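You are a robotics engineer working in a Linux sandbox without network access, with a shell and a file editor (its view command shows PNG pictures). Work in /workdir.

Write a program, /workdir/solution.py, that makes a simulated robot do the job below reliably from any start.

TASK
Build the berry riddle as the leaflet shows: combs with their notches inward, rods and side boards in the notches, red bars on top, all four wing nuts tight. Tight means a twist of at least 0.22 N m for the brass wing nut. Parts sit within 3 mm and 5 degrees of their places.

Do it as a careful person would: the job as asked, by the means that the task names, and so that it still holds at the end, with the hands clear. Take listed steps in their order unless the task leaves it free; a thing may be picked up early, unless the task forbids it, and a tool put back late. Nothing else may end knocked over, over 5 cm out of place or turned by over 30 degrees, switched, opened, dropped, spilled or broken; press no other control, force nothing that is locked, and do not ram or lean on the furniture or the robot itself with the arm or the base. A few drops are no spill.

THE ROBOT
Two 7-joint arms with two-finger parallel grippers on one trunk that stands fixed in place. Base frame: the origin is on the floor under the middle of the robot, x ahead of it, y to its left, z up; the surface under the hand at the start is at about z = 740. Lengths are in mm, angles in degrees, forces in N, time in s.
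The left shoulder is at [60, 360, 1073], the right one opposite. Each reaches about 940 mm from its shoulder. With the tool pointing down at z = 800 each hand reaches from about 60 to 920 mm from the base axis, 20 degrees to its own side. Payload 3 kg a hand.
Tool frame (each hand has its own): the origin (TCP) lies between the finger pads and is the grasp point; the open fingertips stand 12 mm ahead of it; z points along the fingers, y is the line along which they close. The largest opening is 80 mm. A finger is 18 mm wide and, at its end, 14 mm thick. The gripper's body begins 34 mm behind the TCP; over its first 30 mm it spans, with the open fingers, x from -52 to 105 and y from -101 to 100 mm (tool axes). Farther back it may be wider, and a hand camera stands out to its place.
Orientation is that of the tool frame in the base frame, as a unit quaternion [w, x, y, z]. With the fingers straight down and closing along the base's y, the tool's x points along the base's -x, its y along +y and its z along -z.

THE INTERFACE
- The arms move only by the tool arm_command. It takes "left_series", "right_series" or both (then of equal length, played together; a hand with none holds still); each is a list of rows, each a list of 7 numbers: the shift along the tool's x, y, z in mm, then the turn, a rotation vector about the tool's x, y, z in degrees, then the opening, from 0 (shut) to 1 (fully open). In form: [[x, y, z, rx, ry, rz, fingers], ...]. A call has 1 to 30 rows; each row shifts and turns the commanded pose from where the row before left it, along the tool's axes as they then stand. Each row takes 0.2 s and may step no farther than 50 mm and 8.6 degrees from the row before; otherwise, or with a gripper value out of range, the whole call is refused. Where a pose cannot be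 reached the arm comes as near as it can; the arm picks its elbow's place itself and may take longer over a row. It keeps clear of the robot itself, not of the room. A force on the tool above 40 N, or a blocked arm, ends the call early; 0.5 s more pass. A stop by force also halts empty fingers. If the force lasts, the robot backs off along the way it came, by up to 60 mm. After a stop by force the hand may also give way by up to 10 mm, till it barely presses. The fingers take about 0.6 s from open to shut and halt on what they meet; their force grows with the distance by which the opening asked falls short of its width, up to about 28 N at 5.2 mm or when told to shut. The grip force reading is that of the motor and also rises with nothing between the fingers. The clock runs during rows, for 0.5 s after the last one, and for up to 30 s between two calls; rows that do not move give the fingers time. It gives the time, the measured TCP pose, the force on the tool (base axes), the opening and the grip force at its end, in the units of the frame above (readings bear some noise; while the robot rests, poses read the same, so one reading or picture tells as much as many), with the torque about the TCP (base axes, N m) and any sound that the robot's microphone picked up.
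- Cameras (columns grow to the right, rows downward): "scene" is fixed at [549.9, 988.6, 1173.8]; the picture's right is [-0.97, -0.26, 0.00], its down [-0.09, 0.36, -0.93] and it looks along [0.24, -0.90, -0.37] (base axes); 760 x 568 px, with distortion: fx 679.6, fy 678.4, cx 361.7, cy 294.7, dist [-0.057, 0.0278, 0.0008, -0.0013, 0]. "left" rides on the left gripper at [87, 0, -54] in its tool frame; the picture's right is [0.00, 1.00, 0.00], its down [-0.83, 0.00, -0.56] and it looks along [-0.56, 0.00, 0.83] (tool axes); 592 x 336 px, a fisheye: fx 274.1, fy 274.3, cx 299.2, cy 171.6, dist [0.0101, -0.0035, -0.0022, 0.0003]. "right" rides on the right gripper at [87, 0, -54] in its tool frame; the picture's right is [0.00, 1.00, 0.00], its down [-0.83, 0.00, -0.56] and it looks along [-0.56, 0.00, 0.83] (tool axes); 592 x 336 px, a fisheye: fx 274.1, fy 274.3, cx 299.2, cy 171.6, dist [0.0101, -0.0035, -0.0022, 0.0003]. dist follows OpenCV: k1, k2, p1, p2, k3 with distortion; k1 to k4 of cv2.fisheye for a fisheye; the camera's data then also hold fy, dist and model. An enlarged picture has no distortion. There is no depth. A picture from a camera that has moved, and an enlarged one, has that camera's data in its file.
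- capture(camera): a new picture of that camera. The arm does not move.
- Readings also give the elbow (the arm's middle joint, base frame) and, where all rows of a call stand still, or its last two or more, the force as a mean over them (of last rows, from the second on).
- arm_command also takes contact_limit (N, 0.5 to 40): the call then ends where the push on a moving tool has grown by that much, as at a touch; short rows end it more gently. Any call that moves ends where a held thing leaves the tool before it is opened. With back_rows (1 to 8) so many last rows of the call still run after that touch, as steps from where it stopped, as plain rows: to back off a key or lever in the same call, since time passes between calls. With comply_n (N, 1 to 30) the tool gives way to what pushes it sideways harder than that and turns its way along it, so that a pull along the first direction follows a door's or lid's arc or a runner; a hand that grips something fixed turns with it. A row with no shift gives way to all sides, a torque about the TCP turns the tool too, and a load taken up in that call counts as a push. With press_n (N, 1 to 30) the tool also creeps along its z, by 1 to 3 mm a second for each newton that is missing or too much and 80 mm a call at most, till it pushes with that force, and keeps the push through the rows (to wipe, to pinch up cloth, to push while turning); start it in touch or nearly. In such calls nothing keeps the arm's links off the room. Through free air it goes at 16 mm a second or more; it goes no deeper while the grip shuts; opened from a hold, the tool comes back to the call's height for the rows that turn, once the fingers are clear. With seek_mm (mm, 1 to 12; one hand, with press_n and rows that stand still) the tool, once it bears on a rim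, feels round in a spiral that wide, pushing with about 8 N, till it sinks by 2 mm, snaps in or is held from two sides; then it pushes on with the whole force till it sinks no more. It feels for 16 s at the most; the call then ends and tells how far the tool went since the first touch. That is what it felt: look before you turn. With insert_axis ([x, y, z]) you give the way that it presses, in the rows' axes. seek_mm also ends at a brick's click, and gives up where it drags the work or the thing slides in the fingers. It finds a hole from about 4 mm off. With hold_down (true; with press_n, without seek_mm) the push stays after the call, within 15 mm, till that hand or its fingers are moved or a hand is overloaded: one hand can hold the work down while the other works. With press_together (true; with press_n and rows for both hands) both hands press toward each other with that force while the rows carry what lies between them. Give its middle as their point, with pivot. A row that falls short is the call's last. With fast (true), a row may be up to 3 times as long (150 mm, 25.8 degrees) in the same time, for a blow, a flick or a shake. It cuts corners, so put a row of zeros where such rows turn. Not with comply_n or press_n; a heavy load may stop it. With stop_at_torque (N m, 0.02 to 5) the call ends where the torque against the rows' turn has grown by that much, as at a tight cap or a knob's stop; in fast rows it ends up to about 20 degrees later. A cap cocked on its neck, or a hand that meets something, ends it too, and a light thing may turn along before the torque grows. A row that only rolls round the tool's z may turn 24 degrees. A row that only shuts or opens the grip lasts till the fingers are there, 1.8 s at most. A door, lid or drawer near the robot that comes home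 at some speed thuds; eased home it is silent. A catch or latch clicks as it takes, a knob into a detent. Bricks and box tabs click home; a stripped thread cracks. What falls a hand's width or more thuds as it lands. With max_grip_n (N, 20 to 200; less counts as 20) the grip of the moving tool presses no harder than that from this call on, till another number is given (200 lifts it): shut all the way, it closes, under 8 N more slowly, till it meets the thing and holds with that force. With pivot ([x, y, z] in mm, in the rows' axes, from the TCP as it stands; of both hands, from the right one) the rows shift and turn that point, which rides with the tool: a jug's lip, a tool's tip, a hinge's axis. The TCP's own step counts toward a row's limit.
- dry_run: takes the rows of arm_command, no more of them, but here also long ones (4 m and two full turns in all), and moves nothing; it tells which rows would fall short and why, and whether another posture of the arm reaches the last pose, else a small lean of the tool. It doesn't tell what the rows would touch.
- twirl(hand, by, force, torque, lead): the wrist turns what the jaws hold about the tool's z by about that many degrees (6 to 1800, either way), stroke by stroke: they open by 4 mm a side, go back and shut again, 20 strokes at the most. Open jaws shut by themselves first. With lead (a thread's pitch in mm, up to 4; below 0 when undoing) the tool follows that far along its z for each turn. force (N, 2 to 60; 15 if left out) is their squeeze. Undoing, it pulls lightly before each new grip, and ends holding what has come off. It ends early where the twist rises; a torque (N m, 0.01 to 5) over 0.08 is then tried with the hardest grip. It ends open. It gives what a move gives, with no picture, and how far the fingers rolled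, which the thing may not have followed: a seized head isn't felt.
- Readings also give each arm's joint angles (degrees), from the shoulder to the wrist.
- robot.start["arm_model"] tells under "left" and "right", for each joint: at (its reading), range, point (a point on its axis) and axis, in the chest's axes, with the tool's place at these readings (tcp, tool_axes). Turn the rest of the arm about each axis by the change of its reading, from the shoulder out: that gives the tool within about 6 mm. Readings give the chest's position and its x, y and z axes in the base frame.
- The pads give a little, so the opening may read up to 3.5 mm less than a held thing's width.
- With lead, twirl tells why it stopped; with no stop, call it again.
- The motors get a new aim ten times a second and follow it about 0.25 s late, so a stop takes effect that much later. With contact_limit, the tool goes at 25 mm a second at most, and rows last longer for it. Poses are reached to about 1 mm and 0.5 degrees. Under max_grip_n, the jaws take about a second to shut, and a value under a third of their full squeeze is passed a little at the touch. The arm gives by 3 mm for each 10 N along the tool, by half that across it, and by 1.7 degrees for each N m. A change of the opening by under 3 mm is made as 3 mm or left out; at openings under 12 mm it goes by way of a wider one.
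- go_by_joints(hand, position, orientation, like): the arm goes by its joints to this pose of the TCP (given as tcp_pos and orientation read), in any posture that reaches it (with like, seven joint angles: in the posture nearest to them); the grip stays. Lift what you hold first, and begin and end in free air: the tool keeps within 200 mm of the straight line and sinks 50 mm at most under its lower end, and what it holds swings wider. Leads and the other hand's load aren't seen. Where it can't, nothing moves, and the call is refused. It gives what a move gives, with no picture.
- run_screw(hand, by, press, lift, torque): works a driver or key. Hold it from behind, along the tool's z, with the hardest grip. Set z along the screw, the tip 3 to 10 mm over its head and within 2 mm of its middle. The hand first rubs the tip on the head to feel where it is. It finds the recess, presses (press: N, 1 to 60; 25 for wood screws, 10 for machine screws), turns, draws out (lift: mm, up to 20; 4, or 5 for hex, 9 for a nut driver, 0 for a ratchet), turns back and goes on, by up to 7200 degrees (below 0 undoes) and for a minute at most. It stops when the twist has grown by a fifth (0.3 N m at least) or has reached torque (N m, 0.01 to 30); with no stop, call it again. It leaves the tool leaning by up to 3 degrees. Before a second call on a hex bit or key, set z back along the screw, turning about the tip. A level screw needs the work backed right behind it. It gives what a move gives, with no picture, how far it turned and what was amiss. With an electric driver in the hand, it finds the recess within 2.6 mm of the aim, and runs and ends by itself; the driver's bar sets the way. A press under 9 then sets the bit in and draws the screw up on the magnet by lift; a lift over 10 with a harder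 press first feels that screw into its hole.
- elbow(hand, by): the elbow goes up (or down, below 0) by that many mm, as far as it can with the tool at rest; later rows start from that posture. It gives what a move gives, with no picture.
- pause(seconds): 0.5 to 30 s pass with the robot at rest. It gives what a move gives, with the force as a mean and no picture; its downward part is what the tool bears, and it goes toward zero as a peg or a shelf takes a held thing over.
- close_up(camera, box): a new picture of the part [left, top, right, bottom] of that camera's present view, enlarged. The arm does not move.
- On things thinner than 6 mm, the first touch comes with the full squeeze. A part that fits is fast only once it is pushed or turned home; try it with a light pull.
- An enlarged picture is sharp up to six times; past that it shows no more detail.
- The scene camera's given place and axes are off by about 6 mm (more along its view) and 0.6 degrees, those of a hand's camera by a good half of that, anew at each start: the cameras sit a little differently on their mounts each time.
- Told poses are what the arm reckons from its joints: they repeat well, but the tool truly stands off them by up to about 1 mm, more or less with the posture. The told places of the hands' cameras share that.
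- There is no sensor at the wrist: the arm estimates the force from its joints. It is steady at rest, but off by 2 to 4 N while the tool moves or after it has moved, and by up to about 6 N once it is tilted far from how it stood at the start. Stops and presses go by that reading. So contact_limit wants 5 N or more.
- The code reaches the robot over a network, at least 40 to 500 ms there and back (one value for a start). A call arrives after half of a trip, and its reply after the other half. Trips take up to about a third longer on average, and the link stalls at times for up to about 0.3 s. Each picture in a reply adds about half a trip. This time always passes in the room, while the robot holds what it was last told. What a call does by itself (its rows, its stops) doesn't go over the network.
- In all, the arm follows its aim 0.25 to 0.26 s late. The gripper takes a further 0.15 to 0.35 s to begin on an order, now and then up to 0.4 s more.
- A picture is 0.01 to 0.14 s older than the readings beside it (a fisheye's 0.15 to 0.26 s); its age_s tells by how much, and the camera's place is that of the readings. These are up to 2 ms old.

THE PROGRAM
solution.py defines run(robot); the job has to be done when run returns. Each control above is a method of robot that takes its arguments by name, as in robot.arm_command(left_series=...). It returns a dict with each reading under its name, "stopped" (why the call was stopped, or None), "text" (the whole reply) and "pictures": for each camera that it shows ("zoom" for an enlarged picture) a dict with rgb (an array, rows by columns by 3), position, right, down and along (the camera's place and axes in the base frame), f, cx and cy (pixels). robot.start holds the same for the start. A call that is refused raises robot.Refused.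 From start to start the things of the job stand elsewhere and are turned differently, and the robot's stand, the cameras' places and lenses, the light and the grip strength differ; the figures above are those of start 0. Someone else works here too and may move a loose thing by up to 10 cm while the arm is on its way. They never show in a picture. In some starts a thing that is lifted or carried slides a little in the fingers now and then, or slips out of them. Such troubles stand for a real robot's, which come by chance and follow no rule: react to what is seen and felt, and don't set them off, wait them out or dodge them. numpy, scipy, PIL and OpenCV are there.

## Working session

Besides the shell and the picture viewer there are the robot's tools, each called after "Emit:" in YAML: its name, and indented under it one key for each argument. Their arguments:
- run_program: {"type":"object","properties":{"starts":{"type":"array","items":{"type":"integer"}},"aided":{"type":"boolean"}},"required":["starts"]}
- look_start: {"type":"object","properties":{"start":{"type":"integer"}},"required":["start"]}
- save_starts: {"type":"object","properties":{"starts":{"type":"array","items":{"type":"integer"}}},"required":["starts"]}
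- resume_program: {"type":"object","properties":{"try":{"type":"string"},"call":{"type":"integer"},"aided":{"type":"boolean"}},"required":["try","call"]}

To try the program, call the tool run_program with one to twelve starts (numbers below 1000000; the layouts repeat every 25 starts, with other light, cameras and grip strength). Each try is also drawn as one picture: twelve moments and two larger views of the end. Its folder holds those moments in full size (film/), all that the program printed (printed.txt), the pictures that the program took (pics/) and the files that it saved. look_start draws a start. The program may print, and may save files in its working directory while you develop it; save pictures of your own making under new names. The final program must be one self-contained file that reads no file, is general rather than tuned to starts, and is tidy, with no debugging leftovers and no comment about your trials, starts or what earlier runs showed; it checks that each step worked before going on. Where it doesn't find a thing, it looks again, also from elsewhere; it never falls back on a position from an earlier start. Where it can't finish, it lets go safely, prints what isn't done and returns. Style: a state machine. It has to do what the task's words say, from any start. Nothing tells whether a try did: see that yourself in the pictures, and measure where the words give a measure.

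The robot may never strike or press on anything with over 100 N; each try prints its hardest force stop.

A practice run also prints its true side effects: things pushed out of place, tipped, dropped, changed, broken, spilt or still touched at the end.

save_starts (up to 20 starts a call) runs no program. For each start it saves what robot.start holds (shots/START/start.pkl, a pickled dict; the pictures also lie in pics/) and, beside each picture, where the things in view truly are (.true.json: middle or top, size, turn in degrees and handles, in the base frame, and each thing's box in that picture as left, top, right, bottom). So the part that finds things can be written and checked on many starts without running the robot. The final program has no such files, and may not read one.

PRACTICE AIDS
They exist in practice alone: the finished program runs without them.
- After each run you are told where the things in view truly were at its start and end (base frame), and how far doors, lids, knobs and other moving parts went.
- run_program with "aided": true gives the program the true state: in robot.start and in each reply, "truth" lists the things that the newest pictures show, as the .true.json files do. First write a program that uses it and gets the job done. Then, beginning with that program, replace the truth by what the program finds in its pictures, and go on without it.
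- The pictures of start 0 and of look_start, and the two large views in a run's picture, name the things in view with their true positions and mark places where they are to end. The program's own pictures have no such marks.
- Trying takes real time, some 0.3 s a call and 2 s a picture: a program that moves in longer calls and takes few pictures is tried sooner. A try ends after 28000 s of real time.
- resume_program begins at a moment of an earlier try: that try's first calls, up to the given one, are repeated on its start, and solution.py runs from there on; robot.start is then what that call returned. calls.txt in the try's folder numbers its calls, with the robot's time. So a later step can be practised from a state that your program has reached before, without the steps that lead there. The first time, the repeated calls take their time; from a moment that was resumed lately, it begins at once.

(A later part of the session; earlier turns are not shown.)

```bash
cd /workdir; ls runs/039_start127 runs/039_start127/film; tail -30 runs/039_start127/calls.txt
```

```text
runs/039_start127:
calls.txt
film
film.png
pics
printed.txt
solution.py

runs/039_start127/film:
00_0s.png
01_64s.png
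02_114s.png
03_245s.png
04_526s.png
05_743s.png
06_1225s.png
07_1623s.png
08_2058s.png
09_2530s.png
10_2958s.png
11_3624s.png
1366 3510.9 s arm_command
1367 3511.0 s close_up
1368 3538.8 s arm_command
1369 3542.8 s arm_command
1370 3542.9 s close_up
1371 3544.7 s arm_command
1372 3544.8 s close_up
1373 3546.7 s arm_command
1374 3546.8 s close_up
1375 3548.7 s arm_command
1376 3548.8 s close_up
1377 3576.7 s arm_command
1378 3579.7 s arm_command
1379 3579.8 s close_up
1380 3581.7 s arm_command
1381 3581.8 s close_up
1382 3583.7 s arm_command
1383 3583.8 s close_up
1384 3585.7 s arm_command
1385 3585.8 s close_up
1386 3610.4 s arm_command
1387 3613.2 s arm_command
1388 3613.3 s close_up
1389 3615.2 s arm_command
1390 3615.3 s close_up
1391 3617.1 s arm_command
1392 3617.2 s close_up
1393 3619.1 s arm_command
1394 3619.2 s close_up
1395 3623.7 s arm_command
```

```bash
cd /workdir && cat src/70_states.py | head -360
```

```text
# ---------------------------------------------------------------- the job

class State(enum.Enum):
    CALIBRATE = enum.auto()
    SURVEY = enum.auto()
    SEARCH = enum.auto()
    CHOOSE = enum.auto()
    DRAW_BASE = enum.auto()
    SHOVE = enum.auto()
    PICK = enum.auto()
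    HAND_OVER = enum.auto()
    PARK = enum.auto()
    APPROACH = enum.auto()
    AIM = enum.auto()
    ENTER = enum.auto()
    SEAT = enum.auto()
    CHECK = enum.auto()
    TIGHTEN = enum.auto()
    RECOVER = enum.auto()
    FINISH = enum.auto()


LOOK_Z, SEARCH_Z = TABLE_Z + 175, TABLE_Z + 230
MEETING = (680, 0, TRAVEL_Z + 20)   # where the hands pass a part over
MOST_SETBACKS, MOST_PARKINGS = 30, 30
GOOD_FIT = 0.5

# How far a part may lie from where it is thought to be: along its x, y, z and about them.
ON_TABLE = {BASE: [8, 8, 1, 0.2, 0.2, 2], COMB: [8, 5, 1, 0.3, 0.3, 2], BAR: [8, 5, 1, 0.3, 0.3, 2],
            BOARD: [14, 5, 1, 0.5, 0.3, 2], ROD: [16, 5, 5, 0, 2, 2], NUT: [5, 5, 1, 1, 1, 20]}
# The same for a carried part, in the tool's axes.
IN_HAND = {COMB: [8, 1, 5, 1, 5, 0.5], BAR: [8, 1, 5, 1, 5, 0.5], BOARD: [8, 0.6, 5, 1, 5, 0.4],
           ROD: [8, 0.6, 5, 0, 5, 0.4], NUT: [2.5, 0.6, 3, 2, 10, 25]}
# Where the aim goes at each further attempt at a seat, along the tool's x and y.
FEELERS = dict.fromkeys((COMB, ROD, BOARD, BAR), [(0, 0), (0, 0), (1, 0), (-1, 0), (0, 0.7), (0, -0.7), (0, 0)])
FEELERS[NUT] = [(0.75, 0), (1.4, 0), (0, 0), (0.75, 0.8), (0.75, -0.8), (-0.8, 0), (2.1, 0),
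                (-0.4, 0.9), (-0.4, -0.9), (-1.6, 0), (0.75, 1.6), (0.75, -1.6)]

PLAIN_TIP, PITCH = 5.5, 1.0   # a nut slides so far on to its stud before the thread takes it
TURNING_Z = TABLE_Z + 95.2    # the fingers hold the hub all the way down, and stay clear of the bar
WING_GAP = 47.0               # the open fingers pass round the wings
TIGHT = 0.33                  # N m: the 0.22 that is asked, and half as much again


class Job:
    def __init__(self, robot):
        readings, corrections = dict(robot.start), {"left": np.eye(4), "right": np.eye(4)}
        self.refused = robot.Refused
        self.arms = [Arm(robot, name, readings, corrections) for name in corrections]
        self.arm = self.arms[0]   # the one over the table
        self.bench = Bench(self.arms)
        self.uncalibrated = list(self.arms)
        self.move = None          # the move under way
        self.held = None          # the carried part in the tool's frame
        self.origin = None        # where it was taken from
        self.attempts = 0         # at the present seat
        self.setbacks = 0
        self.surveys = 0          # since the last part was built in
        self.parkings = 0
        self.unsure = False       # of where the loose parts lie
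        self.riddle_seen = True   # at the last look for it
        self.mishap = None        # where the hand was at the last setback
        self.unseen = []          # the parts that the last survey did not find again
        self.overview = None      # the survey, while parts are being searched for
        self.places = []          # where to search, along the table

    def step(self, state):
        try:
            return getattr(self, state.name.lower())()
        except (Setback, self.refused, ValueError, cv2.error) as setback:
            print(f"{state.name}: {setback}")
            self.setbacks += 1
            if state is State.FINISH:
                return None
            if self.setbacks > MOST_SETBACKS:
                return State.FINISH
            return State.CHOOSE if isinstance(setback, Misjudged) else State.RECOVER

    # ------------------------------------------------------------ helpers

    def use(self, arm):
        """Only one hand is over the table at a time."""
        for other in self.arms:
            if other is not arm and distance(other.aim, other.home) > 20:
                other.travel(other.home, rest=0, tolerance=150)
        if arm and self.held is None and arm.wound_up():
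            arm.unwind()
        self.arm = arm
        return arm

    def refit(self, part, views, reach):
        if part is self.bench.base:
            self.refit_riddle(views)
            return
        others, before = self.bench.solids(part), part.pose
        near = locate(views, part.shape, before, reach, others)
        far = locate(views, part.shape, before, np.multiply(reach, 3), others) if near.support < 0.7 else near
        strayed = far.support > near.support + 0.25
        found = reconsider(views, part.shape, far if strayed else near, others)
        if found.support < GOOD_FIT or found.points < 20:
            raise Setback(f"the {part.shape.name} is not where it was")
        part.pose = found.pose
        if strayed or np.linalg.norm(difference(before, found.pose)[3:]) > 40:
            raise Misjudged(f"the {part.shape.name} lies otherwise than it seemed to")

    def riddle_points(self):
        return apply(self.bench.base.pose, corners(box(-130, 130, -96, 96, BASE_TOP, STUD_TOP)))

    def hover(self, place, z, yaw, back, aside):
        """Takes the camera over a place, or so far off, as nearly as the arm reaches."""
        arm, pose = self.arm, tool_pose(*place[:2, 3], z, yaw) @ shift(28 + back, aside)
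        poses = [arm.nearer(pose, by) for by in range(0, 300, 10)]
        arm.travel(next((pose for pose in poses if arm.slack(pose) > 5), pose), tolerance=60)

    def overlook(self, yaw, back=0.0, aside=0.0):
        """A picture of the whole riddle."""
        self.hover(self.bench.base.pose, LOOK_Z, yaw, back, aside)
        return self.arm.look(self.riddle_points())

    def refit_riddle(self, views):
        """All that is built as one piece, then the combs, which have some play on their studs."""
        bench = self.bench
        others = [part.solid for part in bench.parts if part not in bench.riddle]
        found = locate(views, joined(bench.riddle), bench.base.pose, ON_TABLE[BASE], others)
        self.riddle_seen = found.support > GOOD_FIT and found.points > 60
        if not self.riddle_seen:
            raise Setback("the riddle is not where it was")
        bench.set_base(found.pose)
        for comb in bench.open_combs():
            found = refine(views, COMB, comb.pose, comb.pose, [0.7, 0.7, 0.02, 0, 0, 0.3], bench.solids(comb))
            if found.support > GOOD_FIT:
                comb.pose = within_play(bench.place_of(bench.seat_of(comb)), found.pose)

    def watch_neighbours(self, view, centre):
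        """Someone may have moved one of the things that lie near."""
        for part in self.bench.loose:
            if part is not self.move.part and len(around(part.points, centre, 130)):
                share = colour_share([view], "table", (part.shape.cores, part.pose), self.bench.solids(part))
                if share is not None and share > 0.6:
                    raise Setback(f"a {part.shape.name} has been moved")

    def measure_held(self, view):
        """Finds where the carried part is in the fingers, down which it may have slid; tells whether it is seen there."""
        part, found = self.move.part, Fit(None)
        for slide, widen in [(slide, 1) for slide in (0, 7, 14, 21)] + [(0, [3, 1, 3, 1, 3, 1])]:
            if found.support < 0.7:
                reach = reach_in(self.held, np.multiply(IN_HAND[part.shape], widen))
                other = fit([view], part.shape, view.tool @ shift(z=slide) @ self.held, reach)
                found = other if other.support > found.support + 0.05 and other.points > 20 else found
        if found.support < (0.3 if part.shape is NUT else 0.45):
            return False
        part.pose = unrolled(found.pose) if part.shape is ROD else found.pose
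        self.held = inverse(view.tool) @ part.pose
        return True

    def demand_held(self, view):
        if not self.measure_held(view):
            raise Setback(f"the {self.move.part.shape.name} is not seen in the fingers")

    def held_points(self):
        """The stretch of the carried part that the hand's camera can see."""
        points = apply(self.held, self.move.part.shape.skin)
        return apply(self.arm.pose, points[(points[:, 0] > -20) & (points[:, 0] < 115)])

    def seat_pose(self):
        """Where the carried part is to end, the way round that it is carried."""
        return self.bench.place_of(self.move.seat, self.move.goal)

    def tool_for(self, goal):
        """The tool's pose that brings the carried part to a goal."""
        return goal @ inverse(self.held)

    def setting_down(self, goal):
        """The same on the table, which the fingers have to clear; a slight tilt in them rights itself there."""
        tool, planned = self.tool_for(goal), goal @ self.move.grasp
        lean = math.radians(np.linalg.norm(difference(planned, tool)[3:]))
        if lean * self.move.part.shape.spine[-1, 0] < 4 or self.arm.slack(tool) < 2:
            tool = frame(tool[:3, 3], planned[:3, :3])
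        return raised(tool, max(0.0, TABLE_Z - apply(tool, corners(finger_boxes(self.arm.gap)))[:, 2].min()))

    def let_go(self):
        arm = self.arm
        arm.open(arm.gap + RELEASE_GAP + 1)
        self.held = None
        arm.demand(arm.go(raised(arm.aim, 24), stride=8, rest=0))

    # ------------------------------------------------------------ looking round

    def calibrate(self):
        """Finds how a hand's camera sits, by looking at the base from several sides."""
        arm, bench = self.use(self.uncalibrated[0]), self.bench
        for x, y in ((720, 60), (700, 250), (620, -60)):
            arm.travel(tool_pose(x, y * arm.side, TABLE_Z + 290), gap=FULL_GAP)
            views = [arm.look(corners(box(560, 1000, -230, 230, TABLE_Z, TABLE_Z)))]
            found = Survey(views).find({BASE: 1}, [])
            if found:
                break
        else:
            raise Setback("the base is not seen")
        bench.base = found[0]
        centre = shift(min(bench.base.pose[0, 3], 820), np.clip(bench.base.pose[1, 3], -30, 30), TABLE_Z)
        for x, y, z, yaw, pitch in ((-80, 80, 260, 75, 0), (-70, 60, 170, 0, 0), (-60, 110, 210, -90, 0), (-30, 110, 190, -170, 20)):
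            arm.travel(centre @ tool_pose(x, y * arm.side, z, yaw * arm.side, pitch))
            views.append(arm.look(self.riddle_points()))
        fits = [fit([view], BASE, bench.base.pose, [14, 14, 7, 2, 2, 2]) for view in views]
        if min(found.support for found in fits) < GOOD_FIT:
            raise Setback("the base is not seen well from all sides")
        bench.base.pose, error = calibrate_camera(views, BASE, flat_pose(*bench.base.pose[:2, 3], TABLE_Z, yaw_of(bench.base.pose)), fits)
        if error > 1.5:
            raise Setback("the views of the base do not agree")
        self.uncalibrated.pop(0)
        return State.CALIBRATE if self.uncalibrated else State.SURVEY

    def survey(self):
        """Looks over the whole table; each further survey in a row does so from other places."""
        bench, views = self.bench, []
        x, y, z = ((690, 0, 330), (650, 50, 290), (720, -40, 360))[self.surveys % 3]
        self.surveys, self.unsure = self.surveys + 1, False
        for arm in sorted(self.arms, key=lambda arm: arm is not self.arm):
            self.use(arm)
            for ahead, middle in ((45, 110), (-45, 380)):
                arm.travel(tool_pose(x + ahead * arm.side, (middle + y) * arm.side, TABLE_Z + z), gap=FULL_GAP)
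                views.append(arm.look(corners(box(540, 1000, middle - 230, middle + 230, TABLE_Z, TABLE_Z)) * [1, arm.side, 1]))
        self.overview, earlier, bench.loose = Survey(views), bench.loose + self.unseen, []
        found = seek(views, joined(bench.riddle), bench.base.pose)
        if found.support > GOOD_FIT and (len(bench.built) == 1 or distance(found.pose, bench.base.pose) > 2):
            bench.set_base(found.pose)
        bench.take_note(self.overview.find(bench.missing(), bench.built, earlier))
        self.unseen = [part for part in earlier if part.shape in bench.missing()
                       and not any(alike(part.pose, other.pose) for other in bench.loose)]
        self.places = [] if self.mishap is None else [np.clip(self.mishap[1, 3], -500, 500)]
        if self.surveys > 1:
            self.places += [0, 280, -280, 500, -500]
        return self.look_further()

    def search(self):
        """Looks closely at one stretch of the table, from four sides, for the parts that the survey has not found."""
        bench, y, views = self.bench, self.places.pop(0), []
        arm = self.use(self.arms[int(y < 0)])
        for back, aside in ((-40, 80), (80, 50), (80, -50), (-40, -80)):
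            self.hover(shift(755, y), SEARCH_Z, 0, back, aside)
            views.append(arm.look(corners(box(580, 930, y - 190, y + 190, TABLE_Z, TABLE_Z + 30))))
        for shape in sorted(bench.missing().elements(), key=(BAR, COMB, BOARD, ROD, NUT).index):
            if self.lacks_parts():
                bench.take_note(Search(views, shape, bench.parts, self.overview.inner & ~self.overview.leaflet).find())
        return self.look_further()

    def lacks_parts(self):
        """Whether a part is missing, unless a fallen one may be hiding it."""
        return self.bench.missing() and not (self.surveys < 3 and any(part.astray for part in self.bench.loose))

    def look_further(self):
        bench, lacking = self.bench, self.lacks_parts()
        if lacking and self.places:
            return State.SEARCH
        bench.take_in(self.overview)
        self.overview = None
        return State.SURVEY if lacking and self.surveys < 2 else State.CHOOSE

    def lies_home(self, part, seat, views):
        """Whether the views show a part at its seat rather than riding on something; its pose follows what they show."""
        place, others = self.bench.place_of(seat, part.pose), self.bench.solids(part)
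        home = refine(views, part.shape, part.pose, place, [1, 0.7, 0.05, 0.2, 0.02, 0.3], others)
        if home.support < 0.75 and (seat.part or home.support > GOOD_FIT):
            free = fit(views, part.shape, raised(place, 7), [4, 2, 7, 2, 3, 1], others=others)
            ends = part.shape.boxes[:, 1, 0].max() * np.array([X, -X])
            if free.support > home.support + 0.08:
                if (np.abs(apply(inverse(place) @ free.pose, ends) - ends) > [3, 2.5, 4.5]).any():
                    return False
                home.support = free.support
        part.pose = within_play(place, home.pose)
        return home.support > GOOD_FIT

    def check(self):
        """Looks the riddle over from two sides, and notes which seats are filled."""
        bench, yaw = self.bench, heading(self.use(self.arm).aim)
        yaw += 90 * self.surveys - wrap(yaw - yaw_of(bench.base.pose), 90)
        views = [self.overlook(yaw, 30 * side, 55 * side) for side in (-1, 1)]
        self.refit_riddle(views)
        for seat in bench.open_seats():
            if seat.part or self.unsure:
                part = seat.part or Part(seat.shape, bench.place_of(seat))
                home = self.lies_home(part, seat, views)
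                if seat.part and not home:
                    print(f"CHECK: a {seat.shape.name} does not lie home")
                    self.setbacks, self.unsure = self.setbacks + 1, True
                seat.part = part if home else None
        for seat in bench.next_seats():
            if seat.shape is NUT and self.unsure:   # one may have slipped on to its stud
                found = fit_on_stud(views, raised(bench.place_of(seat), ENTRY[NUT] - PLAIN_TIP))
                seat.part = Part(NUT, found.pose) if found.support > 0.6 else None
        return State.SURVEY if self.unsure and bench.next_seats() else State.CHOOSE

    def choose(self):
        """Plans the next move."""
        bench = self.bench
        if bench.site is None:
            bench.choose_site()
        strays = sorted((part for part in bench.loose if part.astray), key=lambda part: -part.points[:, 2].max())
        if strays:
            return self.rescue(strays)
        way = difference(bench.site, bench.base.pose)
        if np.linalg.norm(way[:2]) > (10 if len(bench.built) == 1 else 25) or abs(way[5]) > 8:
            return self.clear_way()
        seats = bench.next_seats()
        for seat in bench.seats:
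            if seat.shape is NUT and seat.part and seat.twist < TIGHT:
                arm = max(self.arms, key=lambda arm: arm.slack(tool_pose(*seat.part.pose[:3, 3])) + 20 * (arm is self.arm))
                self.move = Move(0, arm, seat.part, None, GRIPS[NUT][0], WING_GAP, seat=seat)
                return State.TIGHTEN
        if not seats:
            return State.FINISH
        self.move = bench.plan_build(seats)
        if self.move:
            return State.PICK
        due = [part for part in bench.loose if part.shape is seats[0].shape]
        return self.make_room([(part, seats[0]) for part in due] + [(part, None) for part in bench.neighbours(due)])

    def rescue(self, strays):
        """What has toppled, or rides on something, is put right before all else."""
        self.unsure, self.mishap = True, strays[0].pose
        self.move = self.bench.plan_righting(strays[0]) if self.parkings < MOST_PARKINGS else None
        if self.move:
            self.parkings += 1
            return State.PICK
        return self.make_room([(part, None) for part in strays + self.bench.neighbours(strays)])

    def clear_way(self):
        """The far studs are out of reach where the base stands, so it is drawn nearer; what is in its way goes aside first."""
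        bench = self.bench
        bench.choose_site()
        blockers, _ = bench.in_the_way(bench.site)
        aside = [(part, None) for part in dict.fromkeys(bench.cramped_nuts() + blockers)]
        if self.plan_parking(aside, bench.base_sweep(bench.site)):
            return State.PICK
        if blockers:
            return self.stuck("the base's way cannot be cleared")
        self.move = bench.plan_drag(bench.site)
        if not self.move and len(bench.built) > 1:
            bench.site = bench.base.pose
            return State.CHOOSE
        return State.DRAW_BASE if self.move else self.stuck("the base cannot be gripped")

    def plan_parking(self, choices, keep_clear=()):
        """Takes up the first of these parts that can be moved to where it serves its seat; tells whether there is one."""
        for part, seat in choices if self.parkings < MOST_PARKINGS else []:
            for target in [seat] if seat else self.bench.seats_by_need(part):
                self.move = self.bench.plan_park(part, target, keep_clear)
                if self.move:
                    self.parkings += 1
                    return True
        return False

    def make_room(self, choices):
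        """Moves one of these parts; where none can be gripped, it shifts the riddle away from one or pushes one along."""
        bench, parts = self.bench, [part for part, _ in choices]
        if self.plan_parking(choices):
            return State.PICK
        if self.parkings < MOST_PARKINGS:
            self.parkings += 1
```

```bash
cd /workdir && cat src/70_states.py | tail -n +361
```

```text
            site = bench.site_away_from(parts)
            self.move = site is not None and bench.plan_drag(site)
            if self.move:
                bench.site = site
                return State.DRAW_BASE
            self.move = bench.plan_shove(parts)
            if self.move:
                return State.SHOVE
        return self.stuck("no way is found to fetch the next part")

    def stuck(self, reason):
        print(reason)
        return State.RECOVER if self.surveys < 4 else State.FINISH

    # ------------------------------------------------------------ moving things on the table

    def reach_for(self):
        """Looks at the part from above and from close by, and brings the fingers down to it."""
        move, arm, part = self.move, self.use(self.move.arm), self.move.part
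        arm.travel(move.lifted, gap=move.gap)
        view = arm.look(np.concatenate([part.points, apply(move.tool, corners(box(-90, 90, -90, 90, 0, 0)))]))
        self.refit(part, [view], ON_TABLE[part.shape])
        self.watch_neighbours(view, move.tool)
        arm.demand(arm.go(move.lifted, at_height(move.tool, max(move.tool[2, 3] + 32, TABLE_Z + 58)), stride=30))
        view = arm.look(around(part.points, move.tool @ shift(x=30), 110 if part.shape is BASE else 75), margin=25)
        self.refit(part, [view], np.array(ON_TABLE[part.shape]) / 2)
        over = at_height(move.tool, arm.aim[2, 3])
        arm.demand(arm.go(over))
        arm.align(over, max(0.5, (move.gap - move.grip.width) / 6))
        stopped = arm.sink(arm.pose[2, 3] - move.tool[2, 3], 5, limit=7)
        if stopped and arm.pose[2, 3] > move.tool[2, 3] + 2:
            self.bench.blocked.append(move.tool)
            arm.demand(stopped)

    def take_hold(self):
        """Grips the part, and tells where it lies in the tool's frame."""
        move = self.move
        self.reach_for()
        if not move.arm.shut(move.grip.width):
            raise Setback(f"the fingers did not shut on the {move.part.shape.name}")
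        return centred(inverse(move.arm.pose) @ move.part.pose, move.grasp)

    def shove(self):
        """Pushes a part along its length with the shut fingers."""
        move, arm = self.move, self.move.arm
        way = distance(move.part.pose, move.goal)
        self.reach_for()
        arm.demand(arm.go(arm.aim @ shift(way + RUN_UP), stride=4, contact_limit=10))
        arm.demand(arm.go(arm.aim @ shift(-3), raised(arm.aim @ shift(-3), 30), stride=8, rest=0))
        move.part.pose, self.surveys = move.goal, 0
        return State.SURVEY

    def draw_base(self):
        arm, bench = self.move.arm, self.bench
        in_hand = self.take_hold()
        way = [base.pose @ inverse(in_hand) for base in bench.base_sweep(bench.site)[1:]]
        arm.demand(arm.go(*way, stride=8, contact_limit=25))
        bench.set_base(arm.pose @ in_hand)
        self.let_go()
        self.refit_riddle([self.overlook(heading(arm.aim))])
        return State.SURVEY

    def pick(self):
        move, arm = self.move, self.move.arm
        self.held = self.take_hold()
        self.origin, self.attempts = move.part.pose, 0
        arm.demand(arm.go(raised(arm.aim, 16), stride=4, rest=0))
        arm.travel(at_height(arm.aim, move.lifted[2, 3]))
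        self.measure_held(arm.look(self.held_points()))
        return State.APPROACH if move.seat else State.HAND_OVER if move.onward else State.PARK

    def hand_over(self):
        """Both hands lean to their own sides, a quarter turn apart, and the other one takes the part by its far end."""
        giver, part, onward = self.arm, self.move.part, self.move.onward
        taker, lean = onward.arm, part.shape.rolled((self.move.roll + onward.roll) / 2)
        giver.travel(min((self.tool_for(flat_pose(*MEETING, yaw) @ lean) for yaw in (0, 180)), key=lambda tool: tool[1, 2] * giver.side))
        self.demand_held(giver.look(self.held_points()))
        tool, back = part.pose @ onward.grasp, shift(z=-50)
        taker.travel(shift(y=120 * taker.side) @ tool @ back, gap=onward.gap)
        taken = not (taker.go(tool @ back, stride=25) or taker.go(tool, stride=5, contact_limit=8)) and taker.shut(onward.grip.width)
        leaver = giver if taken else taker
        if taken:
            self.arm, self.move, self.origin = taker, onward, onward.goal
            self.held = centred(inverse(taker.pose) @ part.pose, onward.grasp)
        leaver.open(min(leaver.gap + 16, FULL_GAP))
        leaver.demand(leaver.go(leaver.aim @ back, shift(y=120 * leaver.side) @ leaver.aim @ back, stride=20, rest=0))
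        self.use(self.arm)
        if not taken:
            raise Setback(f"the {taker.name} hand did not get hold of the {part.shape.name}")
        return State.PARK

    def park(self):
        """Sets the carried part down on the table. If it touches too early, it has slid in the fingers or something is there."""
        move, arm, part = self.move, self.arm, self.move.part
        arm.travel(at_height(self.setting_down(move.goal), TRAVEL_Z))
        seen = self.measure_held(arm.look(self.held_points()))
        tool = self.setting_down(move.goal)
        arm.demand(arm.go(at_height(tool, TRAVEL_Z), raised(tool, 48), stride=30, rest=0))
        arm.sink(48.4, 5, limit=6)
        part.pose = move.goal
        if seen and arm.pose[2, 3] > tool[2, 3] + 4:
            self.attempts += 1
            if self.attempts % 2:
                return State.PARK
            self.bench.free[cells(part.points)] = False
            raise Setback(f"the {part.shape.name} met something over the table")
        self.let_go()
        self.surveys = 0
        self.bench.vacated.append(self.origin)
        if self.unsure:
            return State.RECOVER
        arm.travel(at_height(arm.aim, TRAVEL_Z))
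        self.refit(part, [arm.look(part.points)], ON_TABLE[part.shape])
        return State.CHOOSE

    # ------------------------------------------------------------ building in

    def approach(self):
        """Carries the part over the riddle, and measures that."""
        view = self.overlook(heading(self.tool_for(self.seat_pose())))
        self.move.part.pose = view.tool @ self.held
        self.refit_riddle([view])
        return State.AIM

    def aim(self):
        """Holds the part just over its seat and measures the two against each other."""
        arm, bench, shape = self.arm, self.bench, self.move.part.shape
        on_studs = shape not in (ROD, BOARD)
        hover = raised(self.tool_for(self.seat_pose()), ENTRY[shape] + (13 if on_studs else 6))
        arm.demand(arm.go(at_height(hover, max(arm.aim[2, 3], hover[2, 3])), hover, stride=30))
        if on_studs:
            places = [bench.base.pose @ shift(x, y) for x, y in STUD_PLACES]
            mark = min(places, key=lambda place: distance(place, hover @ shift(x=40)))
            points = apply(mark, corners(box(-8, 8, -8, 8, STUD_TOP - 14, STUD_TOP)))
        else:
            comb = min(bench.open_combs(), key=lambda comb: distance(comb.pose, hover @ MOUNT))
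            mark, points = comb.pose, around(comb.points, hover @ shift(x=85), 40)
        view = arm.look(np.concatenate([self.held_points(), points]))
        self.demand_held(view)
        if on_studs:
            play = np.array([1, shape is NUT, 0, 0, 0, 0])   # a comb or a bar hides the stud's top
            found = fit([view], STUD, mark, 3.5 * play, 1.5 * play, bench.solids(bench.base))
        else:
            found = refine([view], COMB, mark, mark, [0.5, 0.5, 0.2, 0, 0, 0], bench.solids(comb))
        if found.support > GOOD_FIT and found.points > 12 and distance(found.pose, mark) < (4 if found.support > 0.7 else 2.5):
            bench.set_base(shift(*(found.pose[:2, 3] - mark[:2, 3])) @ bench.base.pose)
        hover = raised(self.tool_for(self.seat_pose()), ENTRY[shape] + 3) @ shift(*FEELERS[shape][self.attempts])
        arm.demand(arm.go(raised(hover, 3), hover, stride=8))
        arm.align(hover, *{BOARD: (0.35, 120), ROD: (0.6, 60)}.get(shape, (0.5, 0)))
        return State.ENTER

    def lower(self, depth):
        """Lowers the carried part, and tells whether it went freely or was pushed up in the fingers."""
        arm, shape, before = self.arm, self.move.part.shape, self.held
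        bottom = arm.aim[2, 3] - depth
        stopped = arm.sink(depth, 2, limit=6)
        if shape is NUT:
            stopped = arm.pose[2, 3] > bottom + 2.5
        self.demand_held(arm.look(self.held_points()))
        near_end = np.sign(before[0, 0]) * shape.boxes[:, 1, 0].max() * X
        ends = [near_end, -near_end] if shape in (COMB, BAR) else [near_end]   # a thin part's far end is not measured well
        return not stopped and np.abs(apply(self.held, ends) - apply(before, ends))[:, 2].max() < 2.2

    def back_off(self, top):
        """Draws the part out again, for another attempt."""
        self.attempts += 1
        self.arm.demand(self.arm.go(top, stride=5))
        if self.attempts == len(FEELERS[self.move.part.shape]):
            raise Setback(f"the {self.move.part.shape.name} does not go into its seat")
        return State.APPROACH if self.attempts % 3 == 1 else State.AIM

    def set_outward(self, by):
        """Combs and bars are set outward within their play, which leaves room for the rods and boards."""
        outward = unit((self.seat_pose()[:3, 3] - self.bench.base.pose[:3, 3]) * (X + Y))
        self.arm.demand(self.arm.go(shift(*outward * by) @ self.arm.aim, stride=1))

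    def enter(self):
        """Lowers the part a little way into its seat; a bar has to pass the ends of the boards as well."""
        move, arm, shape = self.move, self.arm, self.move.part.shape
        top = arm.aim
        entered = self.lower(3 + min({COMB: 11, BAR: 10, NUT: PLAIN_TIP - 0.5}.get(shape, 7), ENTRY[shape] - move.short))
        if entered and shape is BAR:
            self.set_outward(1.3 + 0.3 * self.attempts)
            entered = self.lower(9)
        return State.SEAT if entered else self.back_off(raised(top, 8))

    def seat(self):
        """Lowers the part home and lets it go."""
        move, arm, shape = self.move, self.arm, self.move.part.shape
        goal = self.seat_pose()
        bottom = self.tool_for(goal)[2, 3]
        if shape is COMB:
            arm.demand(arm.sink(arm.aim[2, 3] - bottom - 2, 5, limit=10))
            self.set_outward(1.6)
        if shape is NUT:
            arm.open(WING_GAP)
            self.held, move.part.pose = None, raised(goal, ENTRY[NUT] - PLAIN_TIP)
        else:
            if not move.short:
                arm.sink(arm.aim[2, 3] - bottom + 0.3, 4, limit=8)
                if arm.pose[2, 3] > bottom + 6:
                    return self.back_off(at_height(arm.aim, bottom + ENTRY[shape] + 11))
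            move.part.pose = goal
            self.let_go()
        self.bench.build_in(move.part, move.seat)
        self.surveys = 0
        return State.TIGHTEN if shape is NUT else State.CHECK

    # ------------------------------------------------------------ the nuts

    def measure_nut(self):
        """Fits the nut on its stud, and tells how high it stands over the bar."""
        nut, home = self.move.part, self.bench.place_of(self.move.seat)
        view = self.arm.look(apply(home, corners(box(-18, 18, -18, 18, 0, 26))), margin=45)
        nut.pose = fit_on_stud([view], flat_pose(*home[:2, 3], nut.pose[2, 3], yaw_of(nut.pose))).pose
        return nut.pose[2, 3] - home[2, 3]

    def grip_nut(self, start):
        """Goes round the wings with open fingers, and shuts them on the hub."""
        arm = self.arm
        arm.opening, arm.least_gap = WING_GAP / FULL_GAP, 0.0
        arm.demand(arm.play([STILL] + arm.path(arm.aim, [start], 9)))
        if not arm.shut(self.move.grip.width):
            if arm.gap < 2 * STUD_RADIUS + 1:
                self.move.seat.part = None
            raise Setback("the fingers did not shut on the nut")

    def turn_nut(self, end, pace, press, enough):
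        """Turns the gripped nut till the hand is at the end of its stroke; tells whether the twist became enough."""
        arm = self.arm
        while (way := (heading(arm.aim) - heading(end) + 90) % 360 - 90) > 2:
            count = math.ceil(way / pace)
            stopped = arm.play([np.array([0, 0, way / 360 * PITCH + press, 0, 0, way]) / count] * count, stop_at_torque=0.35)
            press = 0.0
            if stopped or arm.twist > enough / 2:
                for _ in range(6):
                    arm.play([np.array([0, 0, 0, 0, 0, 4]), STILL, STILL])
                    if not enough / 4 < arm.twist < enough:
                        break
                if arm.twist >= enough:
                    return True
        return False

    def tighten(self):
        """Runs the nut down in half turns, the last ones slowly.

        The twist that it bears is the reading with the fingers shut, less the reading when they have opened.
        """
        seat, nut, arm = self.move.seat, self.move.part, self.move.arm
        last = arm.azimuth(nut.pose) + arm.side * np.mean(arm.roll_range) - 90

        def at(yaw):
            return tool_pose(*self.bench.place_of(seat)[:2, 3], TURNING_Z, yaw)

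        def along_wings():
            return at(last + 15 + (yaw_of(nut.pose) - last - 15) % 180)

        if distance(arm.aim, at(0)) > 12:
            self.use(arm)
            self.refit_riddle([self.overlook(heading(along_wings()))])
            arm.travel(raised(along_wings(), 22), gap=WING_GAP)
            arm.demand(arm.sink(22, 5, limit=7))
        height, start, idle = self.measure_nut(), along_wings(), 0.0
        for _ in range(30):
            self.grip_nut(start)
            if self.turn_nut(at(last), 22.5 if height > 1.6 else 6, 1.2 * (height > 5), idle + TIGHT + 0.12):
                loaded = arm.twist
                arm.open(WING_GAP)
                idle, nut.pose = arm.twist, flat_pose(*nut.pose[:2, 3], self.bench.place_of(seat)[2, 3], heading(arm.aim) + 32)
                height, start = self.measure_nut(), along_wings()
                if loaded - idle >= TIGHT:
                    break
            else:
                start, height = at(last + 180), height - PITCH * ((heading(start) - last) % 360) / 360
        else:
            raise Setback("the nut does not become tight")
        arm.demand(arm.go(raised(arm.aim, 24), stride=12, rest=0))
        if height > 2.5:
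            raise Setback("the nut binds before it is down")
        seat.twist = loaded - idle
        return State.CHOOSE

    # ------------------------------------------------------------ setbacks and the end

    def free_hand(self):
        """Lets go, and rises."""
        arm = self.arm
        self.held = None
        if arm.aim[2, 3] < TRAVEL_Z - 1:
            if arm.gap > 1 and not arm.opening:
                arm.open(arm.gap + RELEASE_GAP)
            arm.least_gap = 0.0
            arm.travel(at_height(arm.aim, TRAVEL_Z))

    def recover(self):
        """A part that the hand still holds goes back, or to another free place; then the robot looks at how things stand."""
        if self.uncalibrated:
            return State.CALIBRATE
        self.unsure, self.attempts = True, 0
        if self.held is not None and self.arm.least_gap:
            move = dataclasses.replace(self.move, goal=self.origin, seat=None, onward=None)
            if self.move.goal is self.origin or Part(move.part.shape, self.origin).astray:
                move = self.bench.plan_park(move.part, picks=[move]) or move
            self.move = move
            return State.PARK
        if self.held is not None or self.arm.aim[2, 3] < TRAVEL_Z - 1:
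            self.mishap = self.arm.pose
        self.free_hand()
        return State.CHECK if len(self.bench.built) > 1 and self.riddle_seen else State.SURVEY

    def finish(self):
        """Sets down what the hand may hold, clears the hands away and tells what is left to do."""
        for seat in self.bench.seats:
            if not seat.part:
                print(f"Not done: a {seat.shape.name} is not in its place.")
            elif seat.shape is NUT:
                print(f"A nut is tight, at {seat.twist:.2f} N m." if seat.twist >= TIGHT else "Not done: a nut is not tight.")
        if self.held is not None and self.arm.least_gap:
            tool = self.setting_down(self.origin)
            self.arm.travel(at_height(tool, TRAVEL_Z), tolerance=30)
            self.arm.sink(TRAVEL_Z - tool[2, 3], 5, limit=6)
        self.free_hand()
        self.use(None)
        return None


def run(robot):
    job, state = Job(robot), State.CALIBRATE
    while state:
        state = job.step(state)
```

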